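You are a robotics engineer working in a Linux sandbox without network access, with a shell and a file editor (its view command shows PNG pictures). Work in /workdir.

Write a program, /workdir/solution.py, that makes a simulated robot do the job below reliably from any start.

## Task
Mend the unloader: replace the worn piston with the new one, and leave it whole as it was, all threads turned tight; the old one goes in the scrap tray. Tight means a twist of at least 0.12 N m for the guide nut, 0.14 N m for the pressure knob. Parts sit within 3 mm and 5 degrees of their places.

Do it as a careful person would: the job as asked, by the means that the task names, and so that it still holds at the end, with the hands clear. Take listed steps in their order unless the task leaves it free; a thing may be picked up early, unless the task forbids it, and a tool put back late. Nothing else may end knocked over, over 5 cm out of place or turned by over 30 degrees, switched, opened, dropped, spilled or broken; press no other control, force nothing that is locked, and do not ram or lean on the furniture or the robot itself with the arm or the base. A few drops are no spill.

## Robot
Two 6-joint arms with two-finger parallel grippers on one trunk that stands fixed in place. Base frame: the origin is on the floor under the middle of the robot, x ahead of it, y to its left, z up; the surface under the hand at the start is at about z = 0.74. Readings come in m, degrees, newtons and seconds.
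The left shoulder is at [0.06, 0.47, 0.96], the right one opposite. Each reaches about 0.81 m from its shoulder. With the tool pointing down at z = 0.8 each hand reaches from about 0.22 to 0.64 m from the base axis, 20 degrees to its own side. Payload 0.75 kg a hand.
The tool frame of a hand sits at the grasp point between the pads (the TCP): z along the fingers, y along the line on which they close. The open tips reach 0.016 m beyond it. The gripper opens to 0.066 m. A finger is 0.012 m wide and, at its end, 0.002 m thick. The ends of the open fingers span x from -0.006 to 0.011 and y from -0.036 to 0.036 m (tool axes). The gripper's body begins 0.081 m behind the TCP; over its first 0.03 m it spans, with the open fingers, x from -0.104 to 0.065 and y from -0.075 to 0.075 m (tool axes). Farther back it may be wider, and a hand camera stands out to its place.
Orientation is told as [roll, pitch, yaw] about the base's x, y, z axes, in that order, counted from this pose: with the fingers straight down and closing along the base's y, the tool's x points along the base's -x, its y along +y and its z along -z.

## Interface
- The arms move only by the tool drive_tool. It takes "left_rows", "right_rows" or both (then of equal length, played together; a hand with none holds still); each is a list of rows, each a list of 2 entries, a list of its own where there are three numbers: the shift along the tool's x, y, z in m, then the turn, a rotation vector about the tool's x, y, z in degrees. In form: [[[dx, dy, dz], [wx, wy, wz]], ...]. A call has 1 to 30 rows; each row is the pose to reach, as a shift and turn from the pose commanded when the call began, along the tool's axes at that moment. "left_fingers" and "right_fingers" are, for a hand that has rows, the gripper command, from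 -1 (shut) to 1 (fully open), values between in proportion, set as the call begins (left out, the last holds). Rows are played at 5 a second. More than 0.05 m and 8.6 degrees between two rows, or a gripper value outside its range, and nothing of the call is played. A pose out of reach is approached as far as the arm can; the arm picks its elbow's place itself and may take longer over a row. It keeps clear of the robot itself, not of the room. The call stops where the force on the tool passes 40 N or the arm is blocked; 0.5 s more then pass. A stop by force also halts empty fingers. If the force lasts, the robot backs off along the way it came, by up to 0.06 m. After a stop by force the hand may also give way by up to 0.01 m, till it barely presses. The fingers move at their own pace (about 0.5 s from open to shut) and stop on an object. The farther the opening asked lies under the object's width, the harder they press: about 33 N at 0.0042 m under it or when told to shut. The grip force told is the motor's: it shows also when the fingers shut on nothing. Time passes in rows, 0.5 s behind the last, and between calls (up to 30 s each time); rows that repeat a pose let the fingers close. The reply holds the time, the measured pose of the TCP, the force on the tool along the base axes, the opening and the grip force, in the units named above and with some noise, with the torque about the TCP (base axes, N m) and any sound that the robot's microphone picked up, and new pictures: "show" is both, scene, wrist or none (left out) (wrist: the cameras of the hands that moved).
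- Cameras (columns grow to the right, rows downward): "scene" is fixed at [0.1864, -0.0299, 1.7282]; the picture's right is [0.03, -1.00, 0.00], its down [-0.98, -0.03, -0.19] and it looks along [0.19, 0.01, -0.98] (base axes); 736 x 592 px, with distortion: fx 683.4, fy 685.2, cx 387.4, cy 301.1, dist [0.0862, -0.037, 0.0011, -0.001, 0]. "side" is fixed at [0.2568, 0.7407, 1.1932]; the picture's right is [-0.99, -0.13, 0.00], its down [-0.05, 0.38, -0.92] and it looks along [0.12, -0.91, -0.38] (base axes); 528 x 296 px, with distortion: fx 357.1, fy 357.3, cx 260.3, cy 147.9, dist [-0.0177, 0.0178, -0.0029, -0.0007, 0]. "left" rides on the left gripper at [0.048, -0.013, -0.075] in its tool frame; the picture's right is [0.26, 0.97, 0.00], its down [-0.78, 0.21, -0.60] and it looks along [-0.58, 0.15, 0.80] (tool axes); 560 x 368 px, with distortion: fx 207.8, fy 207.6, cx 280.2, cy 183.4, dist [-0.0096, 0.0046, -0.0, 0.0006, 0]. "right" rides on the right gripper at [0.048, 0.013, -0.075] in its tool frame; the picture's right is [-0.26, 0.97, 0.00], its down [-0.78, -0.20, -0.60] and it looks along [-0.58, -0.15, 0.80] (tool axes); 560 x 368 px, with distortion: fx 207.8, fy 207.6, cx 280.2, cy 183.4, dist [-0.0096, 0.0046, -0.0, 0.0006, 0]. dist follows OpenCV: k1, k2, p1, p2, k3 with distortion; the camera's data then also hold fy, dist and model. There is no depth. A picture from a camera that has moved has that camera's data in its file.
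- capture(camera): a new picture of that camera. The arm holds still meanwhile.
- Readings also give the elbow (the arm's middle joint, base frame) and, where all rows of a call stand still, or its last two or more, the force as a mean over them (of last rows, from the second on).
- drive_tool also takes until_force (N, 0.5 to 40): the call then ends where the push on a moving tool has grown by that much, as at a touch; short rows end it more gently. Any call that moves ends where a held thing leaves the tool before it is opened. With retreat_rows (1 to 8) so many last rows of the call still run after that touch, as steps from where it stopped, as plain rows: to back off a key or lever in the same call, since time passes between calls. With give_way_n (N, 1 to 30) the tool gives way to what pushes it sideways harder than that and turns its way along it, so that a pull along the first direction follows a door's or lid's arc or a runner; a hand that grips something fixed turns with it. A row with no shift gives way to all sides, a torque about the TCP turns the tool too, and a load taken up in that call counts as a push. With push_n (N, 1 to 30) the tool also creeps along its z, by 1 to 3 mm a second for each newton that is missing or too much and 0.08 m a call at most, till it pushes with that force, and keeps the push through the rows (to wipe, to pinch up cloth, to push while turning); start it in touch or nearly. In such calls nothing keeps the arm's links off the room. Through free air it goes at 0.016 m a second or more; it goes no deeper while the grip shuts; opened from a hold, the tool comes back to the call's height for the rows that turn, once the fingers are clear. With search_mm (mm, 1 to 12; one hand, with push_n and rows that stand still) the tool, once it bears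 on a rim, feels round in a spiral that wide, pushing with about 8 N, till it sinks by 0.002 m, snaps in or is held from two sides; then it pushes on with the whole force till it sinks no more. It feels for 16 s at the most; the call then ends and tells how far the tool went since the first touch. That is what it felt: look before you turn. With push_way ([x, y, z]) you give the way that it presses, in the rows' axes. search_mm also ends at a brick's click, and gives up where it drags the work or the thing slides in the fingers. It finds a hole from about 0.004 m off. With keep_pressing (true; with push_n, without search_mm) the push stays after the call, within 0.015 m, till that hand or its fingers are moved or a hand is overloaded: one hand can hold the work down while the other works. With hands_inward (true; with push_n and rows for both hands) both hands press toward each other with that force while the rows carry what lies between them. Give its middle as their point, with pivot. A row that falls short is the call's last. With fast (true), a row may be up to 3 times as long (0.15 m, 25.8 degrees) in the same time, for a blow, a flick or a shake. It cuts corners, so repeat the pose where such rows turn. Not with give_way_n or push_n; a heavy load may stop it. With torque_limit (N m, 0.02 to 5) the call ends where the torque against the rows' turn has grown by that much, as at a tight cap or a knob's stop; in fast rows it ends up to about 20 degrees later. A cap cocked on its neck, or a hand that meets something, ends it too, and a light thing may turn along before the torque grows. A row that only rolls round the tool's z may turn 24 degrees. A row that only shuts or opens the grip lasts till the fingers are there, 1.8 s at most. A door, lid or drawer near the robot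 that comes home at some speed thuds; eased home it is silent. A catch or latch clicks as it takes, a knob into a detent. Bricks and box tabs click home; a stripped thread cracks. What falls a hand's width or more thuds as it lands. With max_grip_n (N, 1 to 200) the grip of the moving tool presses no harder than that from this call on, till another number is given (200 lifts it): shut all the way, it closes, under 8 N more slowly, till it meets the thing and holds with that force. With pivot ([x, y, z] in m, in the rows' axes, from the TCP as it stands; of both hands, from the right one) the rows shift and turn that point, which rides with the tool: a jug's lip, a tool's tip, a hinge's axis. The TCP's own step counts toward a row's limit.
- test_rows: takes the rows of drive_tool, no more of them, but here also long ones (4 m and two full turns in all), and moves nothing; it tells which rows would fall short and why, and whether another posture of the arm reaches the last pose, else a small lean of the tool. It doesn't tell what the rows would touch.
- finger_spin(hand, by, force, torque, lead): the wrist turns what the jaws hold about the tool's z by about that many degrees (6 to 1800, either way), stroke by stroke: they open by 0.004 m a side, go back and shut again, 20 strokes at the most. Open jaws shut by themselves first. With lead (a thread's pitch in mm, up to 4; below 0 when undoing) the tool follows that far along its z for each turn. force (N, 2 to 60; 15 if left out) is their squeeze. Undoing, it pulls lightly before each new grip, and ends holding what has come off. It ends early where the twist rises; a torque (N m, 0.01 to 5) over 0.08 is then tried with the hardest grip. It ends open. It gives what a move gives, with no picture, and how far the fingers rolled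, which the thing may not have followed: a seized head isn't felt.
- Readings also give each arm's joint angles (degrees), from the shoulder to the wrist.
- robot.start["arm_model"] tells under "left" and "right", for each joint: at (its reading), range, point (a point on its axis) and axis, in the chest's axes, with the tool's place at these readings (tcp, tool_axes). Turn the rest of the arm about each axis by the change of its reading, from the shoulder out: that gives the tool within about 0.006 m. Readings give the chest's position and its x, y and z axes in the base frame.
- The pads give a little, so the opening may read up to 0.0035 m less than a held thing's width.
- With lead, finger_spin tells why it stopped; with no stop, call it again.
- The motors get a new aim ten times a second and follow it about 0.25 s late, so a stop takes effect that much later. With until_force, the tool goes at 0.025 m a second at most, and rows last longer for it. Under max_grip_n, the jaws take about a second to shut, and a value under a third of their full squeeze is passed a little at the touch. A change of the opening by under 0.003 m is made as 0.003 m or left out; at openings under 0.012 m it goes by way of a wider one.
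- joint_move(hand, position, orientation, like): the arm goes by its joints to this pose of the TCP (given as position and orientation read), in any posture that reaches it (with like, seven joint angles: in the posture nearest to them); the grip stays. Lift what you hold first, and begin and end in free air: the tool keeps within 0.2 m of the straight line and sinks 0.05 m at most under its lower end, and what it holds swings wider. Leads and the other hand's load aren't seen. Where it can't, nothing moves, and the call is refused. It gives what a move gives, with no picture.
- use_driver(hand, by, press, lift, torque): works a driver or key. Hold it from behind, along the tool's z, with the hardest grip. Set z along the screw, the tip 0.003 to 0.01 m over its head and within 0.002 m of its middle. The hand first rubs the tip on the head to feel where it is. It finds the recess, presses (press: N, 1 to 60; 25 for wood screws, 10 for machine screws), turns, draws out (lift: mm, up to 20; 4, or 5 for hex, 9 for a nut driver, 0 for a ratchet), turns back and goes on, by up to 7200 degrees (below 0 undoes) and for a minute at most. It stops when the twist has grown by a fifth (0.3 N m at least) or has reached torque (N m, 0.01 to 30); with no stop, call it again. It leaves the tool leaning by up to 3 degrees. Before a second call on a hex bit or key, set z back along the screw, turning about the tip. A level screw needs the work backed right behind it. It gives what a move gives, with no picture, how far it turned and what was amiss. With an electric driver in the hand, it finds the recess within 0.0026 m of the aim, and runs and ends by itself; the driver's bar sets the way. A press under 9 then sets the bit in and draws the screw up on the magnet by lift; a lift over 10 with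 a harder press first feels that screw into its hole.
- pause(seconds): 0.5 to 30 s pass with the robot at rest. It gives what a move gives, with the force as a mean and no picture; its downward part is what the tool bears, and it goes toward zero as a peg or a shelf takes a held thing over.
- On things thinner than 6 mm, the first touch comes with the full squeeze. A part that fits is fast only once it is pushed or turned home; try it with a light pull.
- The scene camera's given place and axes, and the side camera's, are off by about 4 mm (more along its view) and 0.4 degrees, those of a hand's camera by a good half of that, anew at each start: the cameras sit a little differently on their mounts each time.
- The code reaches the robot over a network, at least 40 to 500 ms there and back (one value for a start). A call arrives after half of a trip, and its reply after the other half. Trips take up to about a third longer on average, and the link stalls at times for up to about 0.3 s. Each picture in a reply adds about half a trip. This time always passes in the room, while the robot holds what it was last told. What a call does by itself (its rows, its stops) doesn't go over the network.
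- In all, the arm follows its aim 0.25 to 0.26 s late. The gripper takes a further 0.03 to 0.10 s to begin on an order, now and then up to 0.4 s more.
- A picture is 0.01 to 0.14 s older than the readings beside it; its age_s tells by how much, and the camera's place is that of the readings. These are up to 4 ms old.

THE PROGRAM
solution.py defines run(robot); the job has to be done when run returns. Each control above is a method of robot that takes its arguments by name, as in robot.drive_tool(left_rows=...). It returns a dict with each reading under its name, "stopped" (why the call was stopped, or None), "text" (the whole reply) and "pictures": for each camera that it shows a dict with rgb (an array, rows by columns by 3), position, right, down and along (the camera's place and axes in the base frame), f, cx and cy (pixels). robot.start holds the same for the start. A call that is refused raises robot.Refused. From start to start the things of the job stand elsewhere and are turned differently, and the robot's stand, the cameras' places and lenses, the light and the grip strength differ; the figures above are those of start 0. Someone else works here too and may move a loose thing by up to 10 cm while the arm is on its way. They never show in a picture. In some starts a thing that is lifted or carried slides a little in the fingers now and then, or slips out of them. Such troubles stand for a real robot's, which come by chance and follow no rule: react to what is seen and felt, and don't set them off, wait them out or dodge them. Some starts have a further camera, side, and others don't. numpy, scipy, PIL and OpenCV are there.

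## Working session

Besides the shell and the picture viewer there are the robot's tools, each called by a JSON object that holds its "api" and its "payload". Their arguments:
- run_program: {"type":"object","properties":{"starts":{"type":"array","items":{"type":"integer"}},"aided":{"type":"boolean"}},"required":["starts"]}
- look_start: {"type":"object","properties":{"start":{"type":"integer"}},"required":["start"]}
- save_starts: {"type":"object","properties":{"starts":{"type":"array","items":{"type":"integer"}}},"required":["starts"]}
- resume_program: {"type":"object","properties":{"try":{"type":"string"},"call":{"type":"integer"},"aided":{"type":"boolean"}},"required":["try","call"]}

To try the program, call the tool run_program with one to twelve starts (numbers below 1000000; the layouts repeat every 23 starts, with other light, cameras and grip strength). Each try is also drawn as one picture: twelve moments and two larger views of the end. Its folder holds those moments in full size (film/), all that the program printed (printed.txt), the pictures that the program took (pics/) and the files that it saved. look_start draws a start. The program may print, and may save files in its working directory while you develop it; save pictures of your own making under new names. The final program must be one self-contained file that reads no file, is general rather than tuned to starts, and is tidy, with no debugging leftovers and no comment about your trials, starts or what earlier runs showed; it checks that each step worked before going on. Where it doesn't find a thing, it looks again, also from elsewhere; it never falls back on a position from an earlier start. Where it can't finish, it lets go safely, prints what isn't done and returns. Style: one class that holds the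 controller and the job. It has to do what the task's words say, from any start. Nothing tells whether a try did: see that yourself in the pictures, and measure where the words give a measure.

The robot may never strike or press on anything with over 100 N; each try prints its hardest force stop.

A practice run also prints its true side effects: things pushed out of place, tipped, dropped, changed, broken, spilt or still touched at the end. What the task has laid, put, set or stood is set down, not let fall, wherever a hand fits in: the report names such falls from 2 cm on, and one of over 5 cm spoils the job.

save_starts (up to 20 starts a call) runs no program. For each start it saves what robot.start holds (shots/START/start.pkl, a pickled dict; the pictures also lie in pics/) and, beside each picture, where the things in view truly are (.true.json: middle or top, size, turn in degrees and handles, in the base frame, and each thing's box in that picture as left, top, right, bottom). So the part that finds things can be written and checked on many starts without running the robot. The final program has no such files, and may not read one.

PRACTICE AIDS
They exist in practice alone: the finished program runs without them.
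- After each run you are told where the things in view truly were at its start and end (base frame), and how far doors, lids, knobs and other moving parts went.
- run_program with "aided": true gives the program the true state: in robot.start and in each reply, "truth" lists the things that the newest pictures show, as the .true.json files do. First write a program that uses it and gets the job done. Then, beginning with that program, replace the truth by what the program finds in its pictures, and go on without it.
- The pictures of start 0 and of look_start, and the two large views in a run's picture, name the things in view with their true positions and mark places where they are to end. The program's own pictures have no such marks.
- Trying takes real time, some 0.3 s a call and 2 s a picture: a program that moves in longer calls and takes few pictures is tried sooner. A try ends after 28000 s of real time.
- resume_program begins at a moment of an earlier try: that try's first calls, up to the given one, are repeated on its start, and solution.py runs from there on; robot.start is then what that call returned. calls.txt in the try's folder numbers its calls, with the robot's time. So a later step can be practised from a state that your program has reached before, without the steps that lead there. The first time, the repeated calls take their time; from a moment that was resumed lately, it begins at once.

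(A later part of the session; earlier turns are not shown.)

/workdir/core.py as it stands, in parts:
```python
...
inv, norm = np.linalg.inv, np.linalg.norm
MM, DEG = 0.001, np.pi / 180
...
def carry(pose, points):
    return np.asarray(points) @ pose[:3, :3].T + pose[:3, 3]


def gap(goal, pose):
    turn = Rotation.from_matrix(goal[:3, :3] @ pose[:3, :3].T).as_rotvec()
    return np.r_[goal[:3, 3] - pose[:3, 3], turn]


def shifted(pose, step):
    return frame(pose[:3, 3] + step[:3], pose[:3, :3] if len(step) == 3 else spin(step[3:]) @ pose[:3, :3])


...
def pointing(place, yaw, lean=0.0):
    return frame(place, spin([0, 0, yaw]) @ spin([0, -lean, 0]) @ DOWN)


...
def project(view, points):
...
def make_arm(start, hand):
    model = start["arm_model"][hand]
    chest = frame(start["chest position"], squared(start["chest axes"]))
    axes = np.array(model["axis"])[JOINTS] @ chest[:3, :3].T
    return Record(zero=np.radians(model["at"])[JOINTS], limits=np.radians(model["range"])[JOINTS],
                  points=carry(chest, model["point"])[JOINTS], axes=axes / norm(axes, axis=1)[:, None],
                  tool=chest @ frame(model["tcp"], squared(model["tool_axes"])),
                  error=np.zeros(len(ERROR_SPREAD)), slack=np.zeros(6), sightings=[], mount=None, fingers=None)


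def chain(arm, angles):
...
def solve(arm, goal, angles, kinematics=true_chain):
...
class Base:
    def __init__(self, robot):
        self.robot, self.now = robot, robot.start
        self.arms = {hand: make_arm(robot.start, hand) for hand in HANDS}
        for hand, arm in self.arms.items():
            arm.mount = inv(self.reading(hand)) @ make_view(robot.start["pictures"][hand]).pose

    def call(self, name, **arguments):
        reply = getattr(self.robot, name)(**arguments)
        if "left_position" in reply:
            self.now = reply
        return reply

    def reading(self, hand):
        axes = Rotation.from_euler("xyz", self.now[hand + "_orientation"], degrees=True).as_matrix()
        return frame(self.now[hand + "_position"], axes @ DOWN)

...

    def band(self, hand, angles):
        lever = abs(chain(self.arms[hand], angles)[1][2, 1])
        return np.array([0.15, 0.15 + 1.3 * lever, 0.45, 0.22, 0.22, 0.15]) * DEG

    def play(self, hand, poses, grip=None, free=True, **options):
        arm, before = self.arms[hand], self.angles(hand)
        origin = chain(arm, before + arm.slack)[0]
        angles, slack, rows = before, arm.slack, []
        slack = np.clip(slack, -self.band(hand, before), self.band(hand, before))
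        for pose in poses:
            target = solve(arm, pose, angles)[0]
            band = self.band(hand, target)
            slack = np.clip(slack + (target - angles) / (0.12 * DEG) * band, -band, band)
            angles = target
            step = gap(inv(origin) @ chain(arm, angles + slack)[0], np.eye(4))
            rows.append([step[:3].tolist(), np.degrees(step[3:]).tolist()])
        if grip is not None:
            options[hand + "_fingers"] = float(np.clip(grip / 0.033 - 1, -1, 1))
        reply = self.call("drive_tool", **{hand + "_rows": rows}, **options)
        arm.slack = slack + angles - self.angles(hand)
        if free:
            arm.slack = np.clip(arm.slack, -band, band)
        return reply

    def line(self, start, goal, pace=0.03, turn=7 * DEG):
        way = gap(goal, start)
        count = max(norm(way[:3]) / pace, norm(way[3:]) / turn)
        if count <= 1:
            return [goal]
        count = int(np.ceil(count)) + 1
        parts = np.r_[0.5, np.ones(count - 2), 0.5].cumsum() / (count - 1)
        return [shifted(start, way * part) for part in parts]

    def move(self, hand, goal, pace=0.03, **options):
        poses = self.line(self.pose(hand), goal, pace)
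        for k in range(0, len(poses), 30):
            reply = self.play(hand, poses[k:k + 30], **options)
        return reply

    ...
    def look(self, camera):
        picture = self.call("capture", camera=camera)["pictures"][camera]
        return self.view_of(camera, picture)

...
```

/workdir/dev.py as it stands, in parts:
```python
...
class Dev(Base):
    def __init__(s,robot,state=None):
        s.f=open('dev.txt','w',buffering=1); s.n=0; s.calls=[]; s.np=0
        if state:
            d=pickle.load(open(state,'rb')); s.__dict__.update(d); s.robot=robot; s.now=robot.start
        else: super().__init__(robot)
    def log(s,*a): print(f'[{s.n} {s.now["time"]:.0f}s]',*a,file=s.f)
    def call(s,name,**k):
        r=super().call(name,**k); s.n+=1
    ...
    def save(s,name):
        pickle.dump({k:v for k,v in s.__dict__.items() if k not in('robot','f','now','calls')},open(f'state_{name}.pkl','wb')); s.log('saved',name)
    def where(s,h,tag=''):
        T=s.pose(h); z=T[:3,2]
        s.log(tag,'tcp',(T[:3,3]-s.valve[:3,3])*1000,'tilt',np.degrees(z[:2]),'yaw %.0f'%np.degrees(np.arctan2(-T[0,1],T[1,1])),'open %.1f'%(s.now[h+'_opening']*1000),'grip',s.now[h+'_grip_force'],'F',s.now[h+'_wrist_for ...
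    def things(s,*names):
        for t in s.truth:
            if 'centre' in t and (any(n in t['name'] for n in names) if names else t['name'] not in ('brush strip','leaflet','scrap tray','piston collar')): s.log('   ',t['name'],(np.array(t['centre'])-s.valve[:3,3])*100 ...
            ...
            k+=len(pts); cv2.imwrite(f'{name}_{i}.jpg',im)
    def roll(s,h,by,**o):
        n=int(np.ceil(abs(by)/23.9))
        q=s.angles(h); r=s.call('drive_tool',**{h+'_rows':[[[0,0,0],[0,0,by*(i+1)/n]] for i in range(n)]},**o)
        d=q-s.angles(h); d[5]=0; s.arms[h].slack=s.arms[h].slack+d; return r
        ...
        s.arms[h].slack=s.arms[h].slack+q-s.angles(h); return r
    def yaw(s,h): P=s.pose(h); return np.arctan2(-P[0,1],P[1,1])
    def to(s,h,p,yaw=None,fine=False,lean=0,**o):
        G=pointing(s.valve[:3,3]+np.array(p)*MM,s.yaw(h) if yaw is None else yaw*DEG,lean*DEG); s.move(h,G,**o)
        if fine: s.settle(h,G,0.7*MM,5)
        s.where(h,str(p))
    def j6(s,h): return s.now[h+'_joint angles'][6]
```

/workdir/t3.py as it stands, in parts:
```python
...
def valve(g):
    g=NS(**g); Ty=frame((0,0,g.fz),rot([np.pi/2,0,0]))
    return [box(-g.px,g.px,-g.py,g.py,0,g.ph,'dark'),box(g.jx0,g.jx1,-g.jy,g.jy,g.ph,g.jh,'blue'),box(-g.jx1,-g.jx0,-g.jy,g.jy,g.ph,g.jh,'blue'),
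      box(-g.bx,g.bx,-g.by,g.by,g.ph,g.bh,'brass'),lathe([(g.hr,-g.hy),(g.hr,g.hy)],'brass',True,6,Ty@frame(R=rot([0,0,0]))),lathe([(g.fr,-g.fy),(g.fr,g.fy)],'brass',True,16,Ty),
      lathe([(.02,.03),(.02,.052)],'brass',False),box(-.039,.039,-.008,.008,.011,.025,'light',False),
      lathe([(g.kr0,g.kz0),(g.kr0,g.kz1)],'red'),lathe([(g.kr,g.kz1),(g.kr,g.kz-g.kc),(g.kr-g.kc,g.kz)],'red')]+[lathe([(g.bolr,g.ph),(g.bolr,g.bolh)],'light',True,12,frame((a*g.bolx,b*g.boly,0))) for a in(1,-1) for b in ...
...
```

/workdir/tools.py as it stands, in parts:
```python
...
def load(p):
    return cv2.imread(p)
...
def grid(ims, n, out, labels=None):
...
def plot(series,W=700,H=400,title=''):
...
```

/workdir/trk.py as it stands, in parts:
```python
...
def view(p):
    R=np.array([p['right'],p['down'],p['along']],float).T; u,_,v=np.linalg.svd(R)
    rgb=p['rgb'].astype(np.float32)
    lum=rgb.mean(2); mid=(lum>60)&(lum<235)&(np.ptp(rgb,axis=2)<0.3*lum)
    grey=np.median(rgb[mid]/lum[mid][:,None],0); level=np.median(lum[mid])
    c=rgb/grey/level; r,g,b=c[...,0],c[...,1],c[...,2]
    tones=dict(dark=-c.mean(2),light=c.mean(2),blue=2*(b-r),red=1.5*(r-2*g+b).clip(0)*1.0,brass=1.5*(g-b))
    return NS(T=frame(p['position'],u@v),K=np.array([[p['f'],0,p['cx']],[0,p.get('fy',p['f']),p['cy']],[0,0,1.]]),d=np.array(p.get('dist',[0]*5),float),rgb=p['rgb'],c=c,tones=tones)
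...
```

View /workdir/v/a.png

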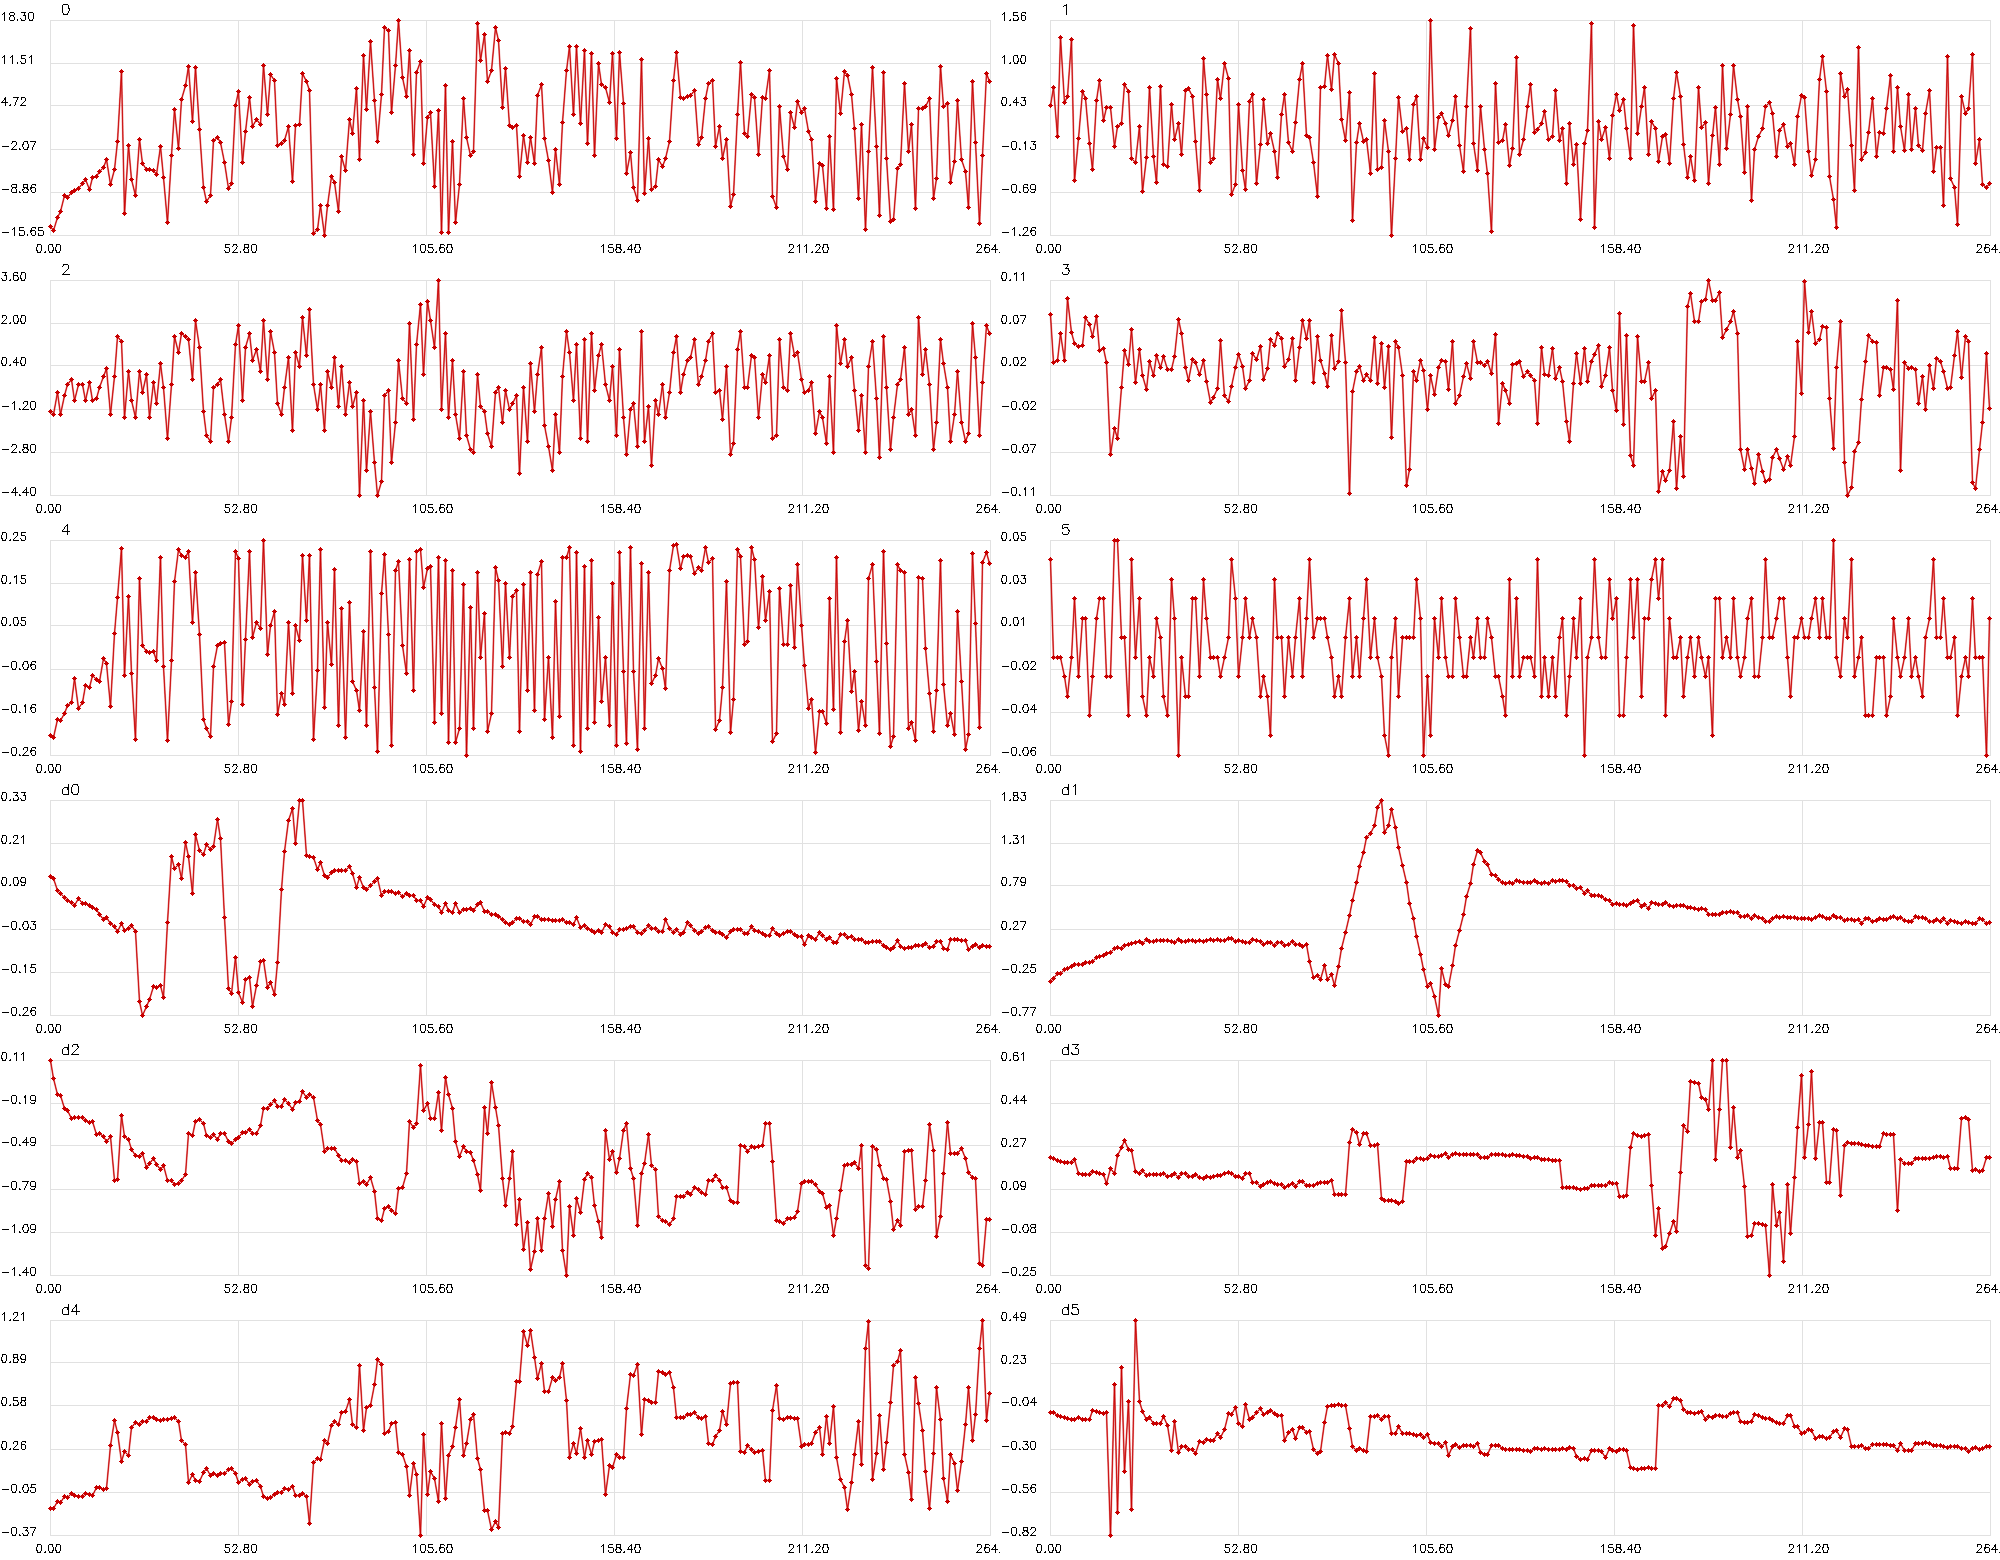

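```bash
cd /workdir; cat > t8.py <<'EOF'
from tools import *
from core import *
L=pickle.load(open('runs/009_start0/L.pkl','rb'))
arm=pickle.load(open('runs/008_start0/state_c.pkl','rb'))['arms']['right']
np.set_printoptions(precision=2)
print(arm.points, arm.tool)
d=np.degrees([l[3]-l[2] for l in L])
def tau(l,back=0.2):
    P,J=chain(arm,l[3]); r=-P[:3,2]*back
    return J.T@np.r_[l[4],np.array(l[5])+np.cross(r,l[4])]
T=np.array([tau(l) for l in L])
n=np.arange(len(L))
kp=np.array([80,80,80,40,40,10])*DEG
aim=d-T/kp
tcp=np.array([gap(chain(arm,l[2]+a*DEG)[0],chain(arm,l[2])[0]) for l,a in zip(L,aim)])
rad=np.array([.68,.73,0]); tan=np.array([-.73,.68,0])
grid([plot([(n,T[:,j])],W=700,H=260,title='tau'+str(j)) for j in range(6)]+[plot([(n,aim[:,j]),(n,d[:,j])],W=700,H=260,title='aim'+str(j)) for j in range(6)]+[plot([(n,x)],W=700,H=260,title=t) for t,x in (('rad',tcp[:,:3]@rad*1000),('z',tcp[:,2]*1000),('pitch',tcp[:,3:]@tan*57.3))],3,'v/a.png')
EOF
python t8.py
```

```text
[[ 0.06 -0.47  0.91]
 [ 0.06 -0.47  0.96]
 [ 0.11 -0.43  1.26]
 [ 0.27 -0.3   1.26]
 [ 0.34 -0.24  1.26]
 [ 0.34 -0.24  1.16]] [[-1.   -0.   -0.01  0.34]
 [-0.    1.   -0.01 -0.24]
 [ 0.01 -0.01 -1.    1.06]
 [ 0.    0.    0.    1.  ]]
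```

View /workdir/v/a.png

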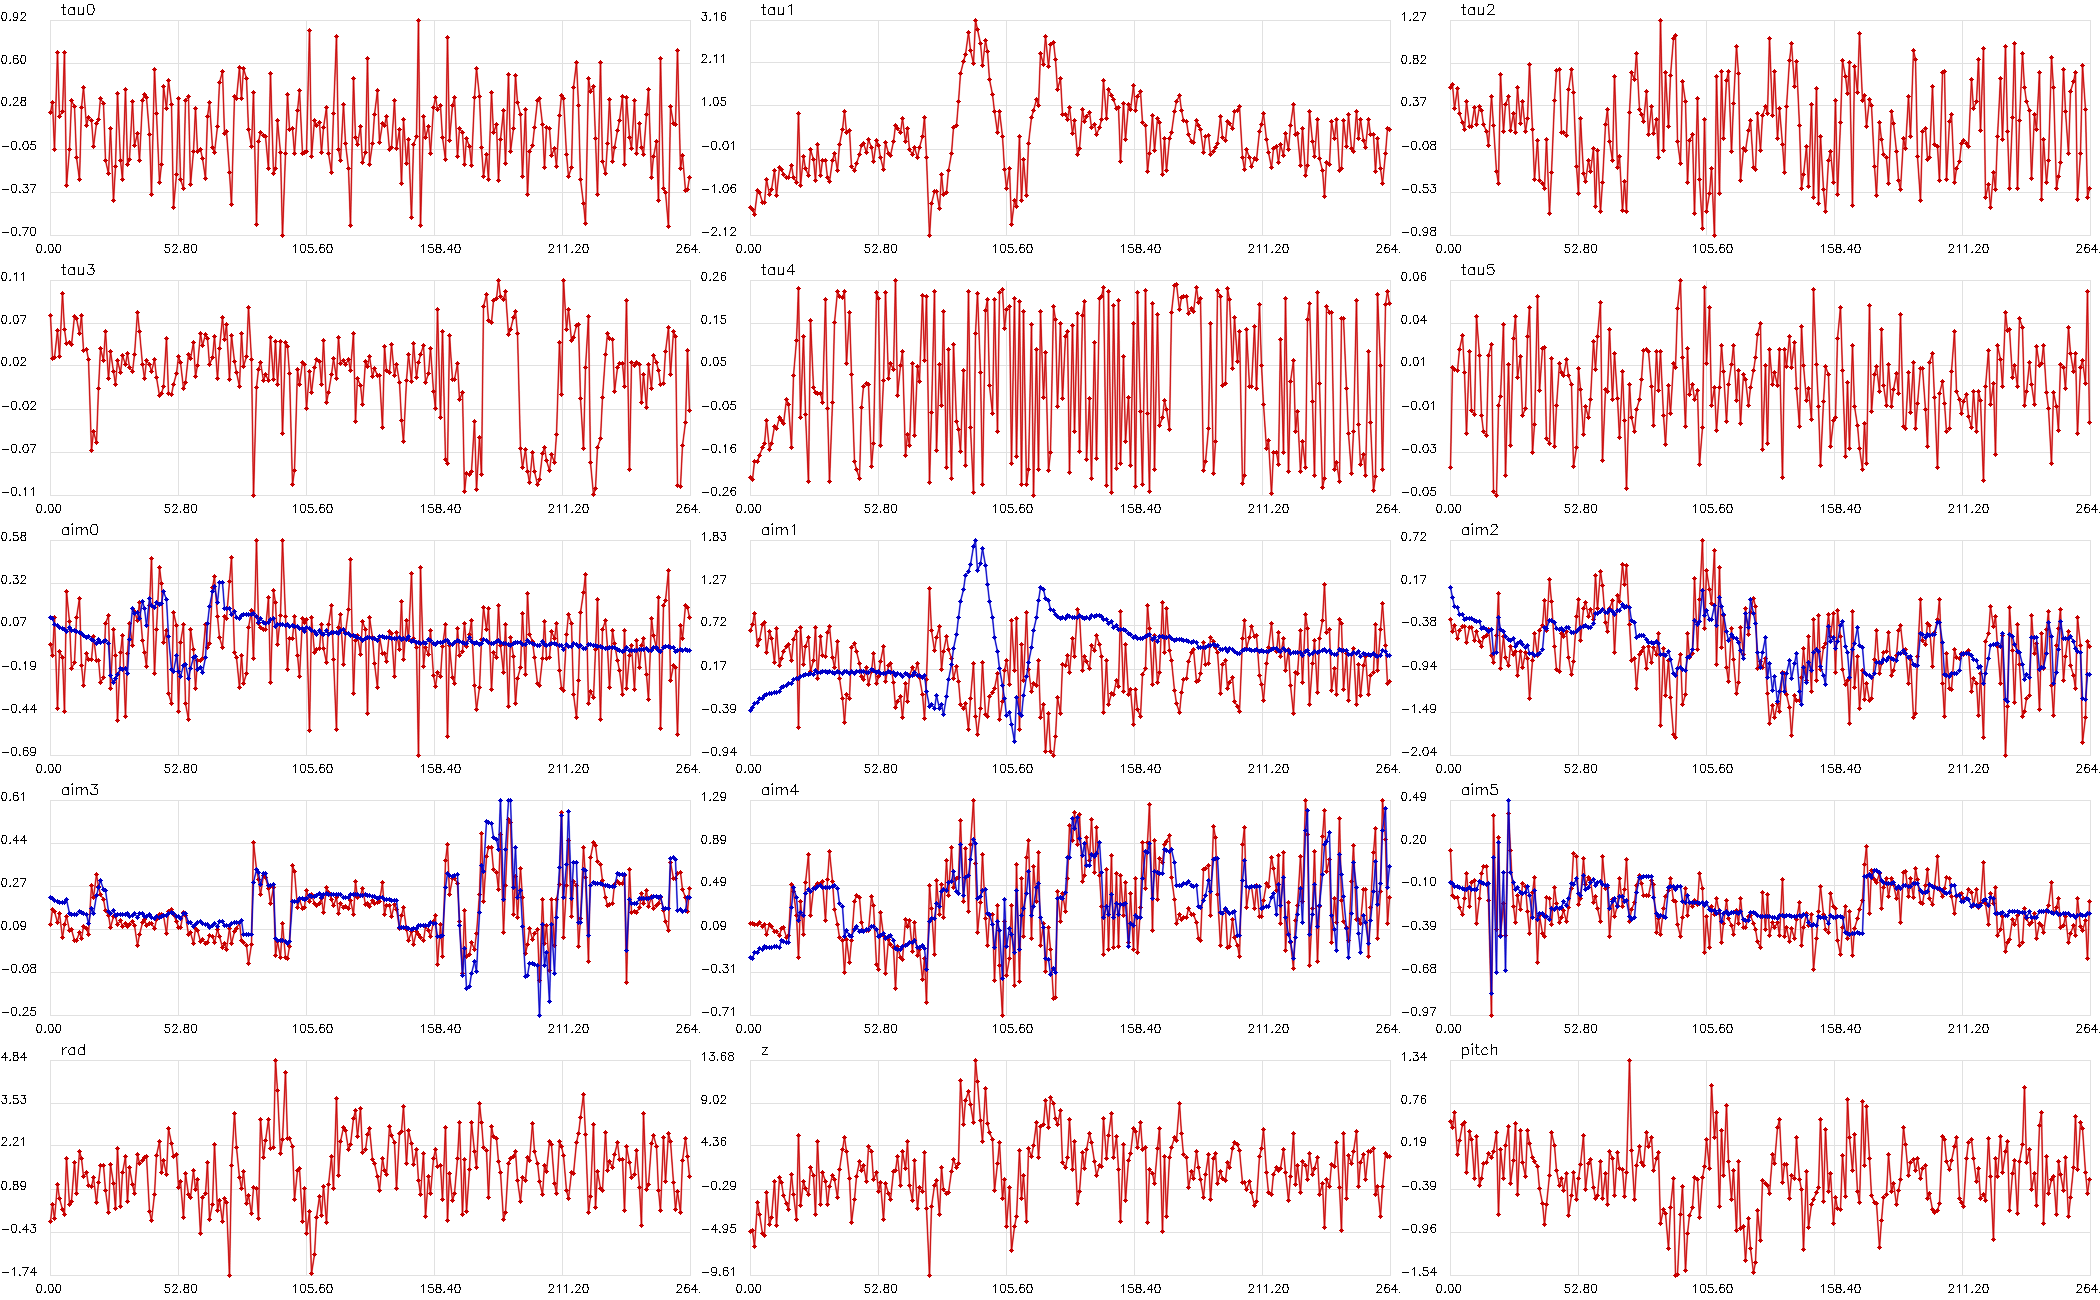

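```bash
cd /workdir; python - <<'EOF'
s=open('core.py').read()
a=s.index("    def band(self"); b=s.index("    def line(self")
s=s[:a]+'''    def band(self, hand, angles):
        lever = abs(chain(self.arms[hand], angles)[1][2, 1])
        return np.array([[-0.15, -0.15 - 1.7 * lever, -0.35, -0.2, -0.2, -0.2], [0.15, 0.1 + 0.9 * lever, 0.35, 0.2, 0.2, 0.2]]) * DEG

    def send(self, hand, aims, grip=None, **options):
        arm = self.arms[hand]
        origin = inv(chain(arm, arm.aim)[0])
        steps = [gap(origin @ chain(arm, aim)[0], np.eye(4)) for aim in aims]
        if grip is not None:
            options[hand + "_fingers"] = float(np.clip(grip / 0.033 - 1, -1, 1))
        rows = [[step[:3].tolist(), np.degrees(step[3:]).tolist()] for step in steps]
        reply = self.call("drive_tool", **{hand + "_rows": rows}, **options)
        arm.aim = aims[-1].copy()
        if reply["stopped"]:
            arm.aim, arm.doubt = self.angles(hand), 1.0
        return reply

    def play(self, hand, poses, free=True, relax=True, **options):
        arm, before = self.arms[hand], self.angles(hand)
        angles, slack, aims = before, arm.aim - before, []
        for pose in poses:
            target = solve(arm, pose, angles)[0]
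            low, high = self.band(hand, target)
            slack = np.clip(slack, low, high)
            share = np.clip((target - angles) / (0.15 * DEG), -1, 1)
            slack = slack + np.abs(share) * (np.where(share > 0, high, low) - slack)
            angles = target
            aims.append(angles + slack)
        reply = self.send(hand, aims + [aims[-1]] * 2 + [angles] * relax, **options)
        arm.doubt += (np.abs(angles - before)[1:5].max() / (10 * DEG)) ** 2 + 0.05
        if free and not reply["stopped"]:
            gain = arm.doubt / (arm.doubt + 1)
            arm.aim += gain * (self.angles(hand) - angles)
            arm.doubt *= 1 - gain
        return reply

'''+s[b:]
s=s.replace("for k in range(0, len(poses), 30):\n            reply = self.play(hand, poses[k:k + 30], **options)","for k in range(0, len(poses), 27):\n            reply = self.play(hand, poses[k:k + 27], **options)")
s=s.replace("slack=np.zeros(6)","aim=None, doubt=1.0")
s=s.replace("""            arm.mount = inv(self.reading(hand))""","""            arm.aim = self.angles(hand)
            arm.mount = inv(self.reading(hand))""")
open('core.py','w').write(s)
s=open('dev.py').read()
a=s.index("    def roll("); b=s.index("    def yaw(")
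s=s[:a]+'''    def roll(s,h,by,step=23.9,**o):
        n=int(np.ceil(abs(by)/step)); q=s.arms[h].aim
        r=s.call('drive_tool',**{h+'_rows':[[[0,0,0],[0,0,by*(i+1)/n]] for i in range(n)]},**o)
        s.arms[h].aim=s.angles(h) if r['stopped'] else q+np.eye(6)[5]*by*DEG
        return r
    def jaws(s,h,opening,force=None,n=1):
        return s.send(h,[s.arms[h].aim]*n,opening,**({'max_grip_n':force} if force else {}))
'''+s[b:]
s=s.replace("s.now=robot.start\n","s.now=robot.start\n            for h,a in s.arms.items():\n                if not hasattr(a,'aim'): a.aim=s.angles(h)+a.slack; a.doubt=3.\n")
s=s.replace("s.where(h,str(p))","s.where(h,str(np.round(p,1).tolist()))")
open('dev.py','w').write(s)
EOF
cat > solution.py <<'EOF'
import sys; sys.path.insert(0,'/workdir')
from dev import *
def run(robot):
    s=Dev(robot,'/workdir/runs/008_start0/state_c.pkl'); h='right'; k=s.valve[:3,3]; arm=s.arms[h]; L=[]; rng=np.random.default_rng(0)
    def rec(tag,G): L.append((tag,s.now['time'],arm.aim.copy(),s.angles(h),solve(arm,G,s.angles(h))[0],gap(s.pose(h),G),s.now[h+'_wrist_force'],s.now[h+'_wrist_torque']))
    for i in range(10):
        c=k+np.array([[0,0,0],[-.06,-.08,0],[.03,.0,0],[-.1,0,0],[-.03,.03,0]][i%5])+[0,0,.18]; yaw=rng.uniform(0,90)*DEG
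        G=pointing(c,yaw); s.move(h,G); rec('far',G); s.move(h,G); rec('again',G); s.move(h,G); rec('again2',G)
        G=pointing(c-[0,0,.03],yaw); s.move(h,G,0.01); rec('down30',G)
        G=pointing(c-[0,0,.035],yaw); s.move(h,G); rec('down5',G)
        s.call('pause',seconds=4); rec('pause',G)
        s.roll(h,120); s.roll(h,-120); rec('roll',G)
        G=pointing(c-[0,0,.03],yaw); s.move(h,G); rec('up5',G)
        G=pointing(c-[0,0,.03]+np.r_[rng.normal(size=2)*.002,0],yaw); s.move(h,G); rec('side2',G)
        G=pointing(c,yaw); s.move(h,G,0.01); rec('up30',G)
        s.call('pause',seconds=4); rec('pause2',G)
    pickle.dump(L,open('L.pkl','wb'))
EOF
cat > t9.py <<'EOF'
import sys
from tools import *
np.set_printoptions(precision=2)
L=pickle.load(open(sys.argv[1]+'/L.pkl','rb'))
rad=np.array([.68,.73,0]); tan=np.array([-.73,.68,0])
for tag in dict.fromkeys(l[0] for l in L):
    S=[l for l in L if l[0]==tag]
    e=np.array([[l[5][:3]@rad*1e3,l[5][:3]@tan*1e3,l[5][2]*1e3,l[5][3:]@tan*57.3] for l in S]); d=np.degrees([l[3]-l[4] for l in S])
    print('%-7s'%tag,e.mean(0),e.std(0),'| q',d.mean(0),d.std(0),'Fz %.1f'%np.mean([l[6][2] for l in S]))
EOF
```

```text
(no output)
```

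{"api": "resume_program", "payload": {"try": "008_start0", "call": 101, "aided": true}}

```text
start 0: the program ran to its end; ended at 408 s after 120 calls; force stops 0; side effects: none; picture: runs/011_start0/film.png
truly, at the start (base frame, m): new piston middle [0.332, -0.15, 0.772], turned -164.0 degrees; pressure knob middle [0.44, -0.07, 0.825], turned -90.0 degrees; scrap tray top [0.385, 0.146, 0.744], turned -81.0 degrees; scrap tray middle [0.385, 0.146, 0.753], turned -81.0 degrees; piston collar middle [0.38, -0.235, 0.747], turned -90.0 degrees; brush strip middle [0.41, -0.412, 0.758], turned 0.0 degrees; brush strip middle [0.41, -0.462, 0.758], turned 0.0 degrees; brush strip middle [0.41, -0.512, 0.758], turned 0.0 degrees; leaflet middle [0.699, -0.127, 0.873], turned -98.0 degrees; brush strip middle [0.41, -0.562, 0.758], turned 0.0 degrees
truly, at the end (base frame, m): new piston middle [0.332, -0.15, 0.772], turned -164.0 degrees; valve spring middle [0.44, -0.07, 0.835], turned -90.0 degrees; guide nut middle [0.44, -0.07, 0.811], turned -90.0 degrees; pressure knob middle [0.482, -0.209, 0.773], turned -146.0 degrees; worn piston middle [0.44, -0.07, 0.812], turned -90.0 degrees; scrap tray top [0.385, 0.146, 0.744], turned -81.0 degrees; scrap tray middle [0.385, 0.146, 0.753], turned -81.0 degrees; piston collar middle [0.38, -0.235, 0.747], turned -90.0 degrees; leaflet middle [0.699, -0.127, 0.873], turned -98.0 degrees; brush strip middle [0.41, -0.412, 0.758], turned 0.0 degrees; brush strip middle [0.41, -0.462, 0.758], turned 0.0 degrees
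```

```bash
cd /workdir; python t9.py runs/011_start0
```

```text
far     [ 0.16 -0.26 -0.81  0.03] [0.81 1.29 2.32 0.32] | q [-0.02  0.25 -0.34 -0.    0.13 -0.08] [0.13 0.59 0.93 0.17 0.66 0.18] Fz -0.1
again   [-0.45  0.15 -0.16 -0.03] [0.78 0.87 3.17 0.19] | q [ 0.02 -0.19  0.38  0.02 -0.21  0.07] [0.07 0.38 0.43 0.14 0.36 0.17] Fz -0.1
again2  [ 0.    0.26  0.67 -0.03] [0.58 0.47 1.7  0.18] | q [ 0.02  0.   -0.14  0.03  0.1   0.06] [0.06 0.12 0.38 0.06 0.29 0.15] Fz -0.7
down30  [-0.09  0.41  1.2   0.01] [0.83 0.68 1.62 0.15] | q [ 0.02 -0.1  -0.05  0.05  0.16  0.03] [0.06 0.2  0.48 0.07 0.31 0.16] Fz -0.8
down5   [-0.31  0.1   0.36 -0.03] [0.74 0.53 2.18 0.18] | q [ 0.03 -0.14  0.18 -0.06 -0.07  0.02] [0.05 0.18 0.36 0.07 0.27 0.16] Fz 0.1
pause   [-0.39  0.05  0.35 -0.01] [0.5  0.52 2.04 0.13] | q [ 0.02 -0.14  0.19 -0.06 -0.06  0.01] [0.06 0.18 0.33 0.09 0.29 0.17] Fz 0.0
roll    [ 0.05  0.36  1.08 -0.11] [0.67 0.67 2.24 0.18] | q [ 0.02 -0.12  0.01  0.05  0.01  0.24] [0.06 0.18 0.38 0.09 0.22 0.14] Fz -0.1
up5     [ 0.39  0.15  0.65 -0.05] [1.07 0.53 1.3  0.22] | q [ 0.02  0.01 -0.13 -0.02  0.07 -0.08] [0.06 0.29 0.51 0.07 0.32 0.09] Fz -0.8
side2   [ 0.44 -0.04  0.06 -0.05] [0.63 1.12 1.91 0.2 ] | q [-0.02  0.11 -0.22  0.04  0.05 -0.03] [0.11 0.24 0.69 0.1  0.53 0.1 ] Fz -0.1
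up30    [-0.1  -0.09 -0.    0.02] [1.   0.78 2.13 0.18] | q [-0.01  0.12 -0.24 -0.01  0.14 -0.02] [0.07 0.37 0.84 0.07 0.49 0.12] Fz -0.3
pause2  [-0.01 -0.07  0.2  -0.01] [0.97 0.64 1.75 0.15] | q [-0.01  0.11 -0.26 -0.    0.14 -0.02] [0.05 0.38 0.86 0.07 0.49 0.13] Fz -0.2
```

```bash
cd /workdir; cat >> tools.py <<'EOF'
def section(view,base,zr=(30,115),half=30,res=0.125):
    import core
    c=view.pose[:3,3]-base; u=np.array([-c[1],c[0],0]); u/=np.linalg.norm(u)
    a=np.arange(-half,half,res); z=np.arange(zr[1],zr[0],-res); A,Z=np.meshgrid(a,z)
    P=base+(A[...,None]*u+Z[...,None]*np.array([0,0,1]))*1e-3
    uv=core.project(view,core.carry(np.linalg.inv(view.pose),P.reshape(-1,3))).reshape(*A.shape,2).astype(np.float32)
    im=cv2.remap(np.ascontiguousarray(view.rgb[...,::-1]),uv[...,0],uv[...,1],cv2.INTER_CUBIC)
    for zz in range(int(np.ceil(zr[0]/5)*5),zr[1],5):
        y=int((zr[1]-zz)/res); cv2.line(im,(0,y),(25,y),(0,255,255)); cv2.putText(im,str(zz),(27,y+4),0,.4,(0,255,255))
        for aa in range(-25,26,5): cv2.circle(im,(int((aa+half)/res),y),1,(255,255,0) if aa else (0,0,255),-1)
    return im
EOF
python - <<'EOF'
from tools import *
V,valve=pickle.load(open('runs/010_start0/views.pkl','rb')); V2,_=pickle.load(open('runs/008_start0/views.pkl','rb'))
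vs=[V['nut'][4],V['nut'][3],V2[6],V2[5]]
for v in vs: print(v.pose[:3,3]-valve[:3,3])
grid([section(v,valve[:3,3]) for v in vs],4,'v/a.png')
EOF
```

```text
[-0.1592  0.0111  0.0905]
[-0.1005 -0.0856  0.1391]
[-0.1581  0.0113  0.0985]
[-0.1168 -0.0988  0.111 ]
```

View /workdir/v/a.png

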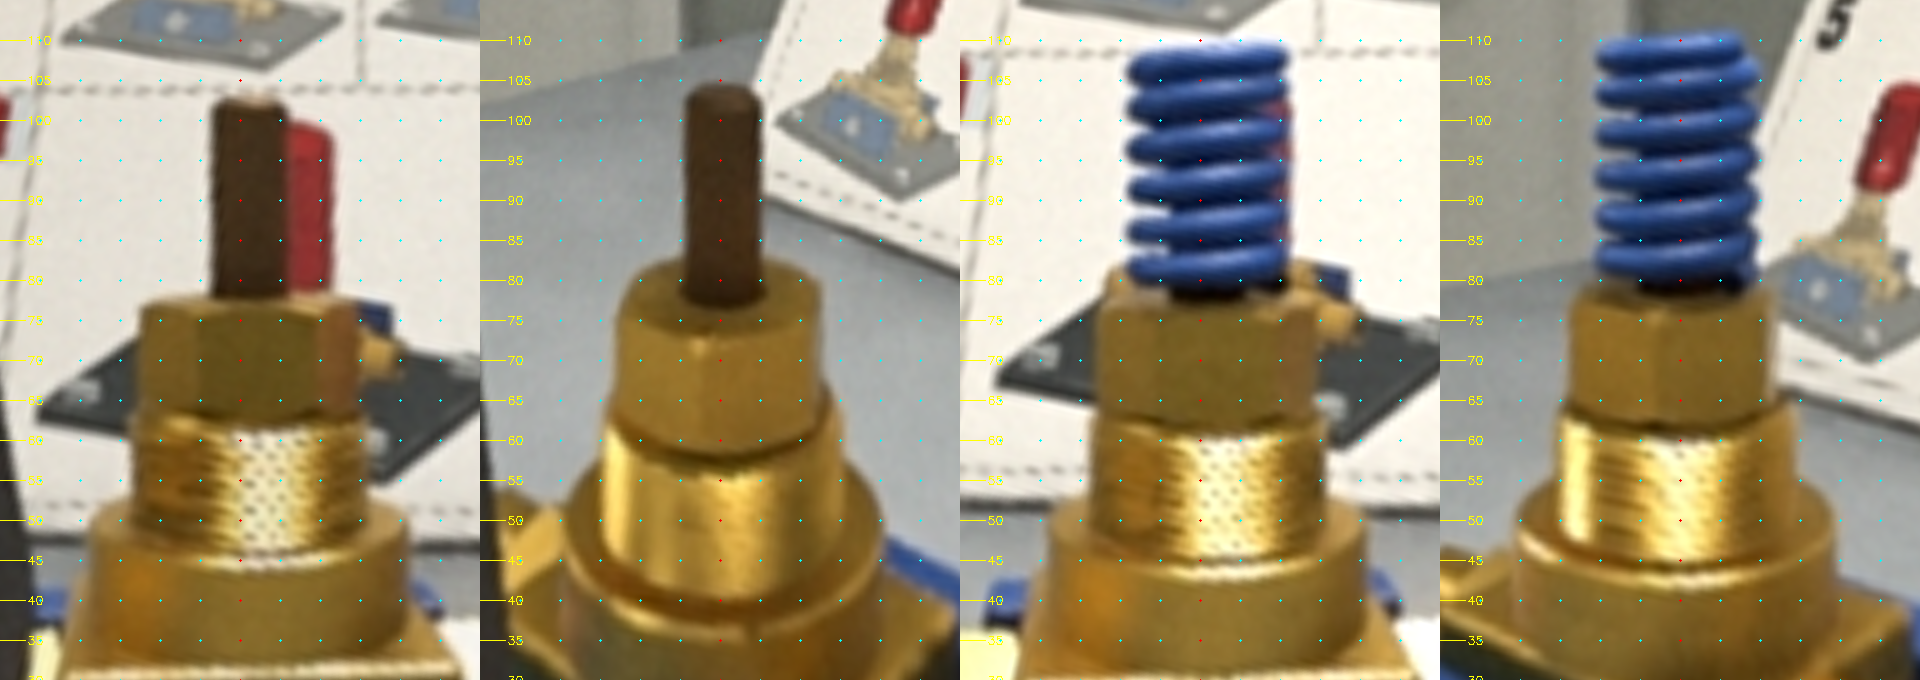

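```bash
cd /workdir; python - <<'EOF'
s=open('dev.py').read()
s=s.replace("s.n=0; s.calls=[]; s.np=0","s.n=0; s.calls=[]; s.np=0; s.t0=time.time()").replace("if k not in('robot','f','now','calls')","if k not in('robot','f','now','calls','t0')")
s=s.replace("""print(f'[{s.n} {s.now["time"]:.0f}s]'""","""print(f'[{s.n} {s.now["time"]:.0f}s {time.time()-s.t0:.0f}r]'""")
s+='''    def views(s,h,tag,c=(0,0),zs=(130,110,110,90,70),which=range(5)):
        out=[]
        for i in which:
            (yaw,back,lean),z=((45,0,0),(0,40,10),(90,40,10),(45,60,25),(0,80,45))[i],zs[i]
            a=np.radians(yaw); s.to(h,[c[0]-back*np.cos(a),c[1]-back*np.sin(a),z],yaw,lean=lean); v=s.look(h); v.tones=v.colour=None; out.append(v)
        pickle.dump((out,s.valve),open(f'views_{tag}.pkl','wb'))
'''
open('dev.py','w').write(s)
EOF
cat > solution.py <<'EOF'
import sys; sys.path.insert(0,'/workdir')
from dev import *
def run(robot):
    s=Dev(robot,'/workdir/runs/010_start0/state_d.pkl'); h='right'; k=s.valve[:3,3]
    s.jaws(h,0.044); s.to(h,[0,0,130],60); s.roll(h,180); s.to(h,[0,0,85],None,True,pace=0.01)
    for i in range(8):
        s.jaws(h,0,20); s.where(h,'shut')
        if s.now[h+'_opening']>0.026: return
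        s.roll(h,-300); s.where(h,'rolled')
        s.look(h); s.things('nut','worn')
        P=s.pose(h)
        s.move(h,shifted(P,np.array([0,0,.005])),free=False); s.where(h,'pull')
        if s.pose(h)[2,3]-P[2,3]>0.0025: break
        s.move(h,P,free=False); s.where(h,'relax')
        s.jaws(h,0.040); s.where(h,'open')
        s.roll(h,300); s.to(h,[0,0,85+i*1.0],None,True)
    s.save('e')
    s.to(h,[0,0,140],pace=0.006); s.look(h); s.look('side'); s.things('nut','worn')
    s.roll(h,0-s.j6(h)); s.to(h,[-60,-90,140]); s.to(h,[-60,-90,35],None,True); s.look(h); s.things('nut')
    for z in (26,22,18,15): s.to(h,[-60,-90,z],free=False)
    s.look(h); s.things('nut'); s.to(h,[-60,-90,22],free=False)
    s.jaws(h,0.044); s.to(h,[-60,-90,70],pace=0.01); s.look(h); s.things('nut'); s.to(h,[-60,-90,140])
    s.views(h,'rod',which=(0,3,4)); s.to(h,[-40,-40,140],45); s.save('f')
    s.jaws(h,0.03); s.to(h,[0,0,130],45,True); s.to(h,[0,0,100],45,True,pace=0.01); s.jaws(h,0,30); s.where(h,'shut'); s.look(h)
    for z in (105,110,115,120,125,130,150): s.to(h,[0,0,z],45,pace=0.006,free=False)
    s.look(h); s.look('side'); s.things('worn'); s.save('g')
EOF
```

```text
(no output)
```

{"api": "resume_program", "payload": {"try": "010_start0", "call": 139, "aided": true}}

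```text
start 0: the program ran to its end; ended at 306 s after 79 calls; force stops 0; side effects: ul worn is still touched; picture: runs/012_start0/film.png
truly, at the start (base frame, m): new piston middle [0.332, -0.15, 0.772], turned -164.0 degrees; pressure knob middle [0.44, -0.07, 0.825], turned -90.0 degrees; scrap tray top [0.385, 0.146, 0.744], turned -81.0 degrees; scrap tray middle [0.385, 0.146, 0.753], turned -81.0 degrees; piston collar middle [0.38, -0.235, 0.747], turned -90.0 degrees; brush strip middle [0.41, -0.412, 0.758], turned 0.0 degrees; brush strip middle [0.41, -0.462, 0.758], turned 0.0 degrees; brush strip middle [0.41, -0.512, 0.758], turned 0.0 degrees; leaflet middle [0.699, -0.127, 0.873], turned -98.0 degrees; brush strip middle [0.41, -0.562, 0.758], turned 0.0 degrees
truly, at the end (base frame, m): new piston middle [0.332, -0.15, 0.772], turned -164.0 degrees; valve spring middle [0.431, -0.171, 0.756], turned -90.0 degrees; guide nut middle [0.381, -0.159, 0.748], turned -104.0 degrees; pressure knob middle [0.482, -0.209, 0.773], turned -146.0 degrees; worn piston middle [0.439, -0.071, 0.859], turned -91.0 degrees; scrap tray top [0.385, 0.146, 0.744], turned -81.0 degrees; piston collar middle [0.38, -0.235, 0.747], turned -90.0 degrees; scrap tray middle [0.385, 0.146, 0.753], turned -81.0 degrees; leaflet middle [0.699, -0.127, 0.873], turned -98.0 degrees; brush strip middle [0.41, -0.412, 0.758], turned 0.0 degrees; brush strip middle [0.41, -0.462, 0.758], turned 0.0 degrees
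```

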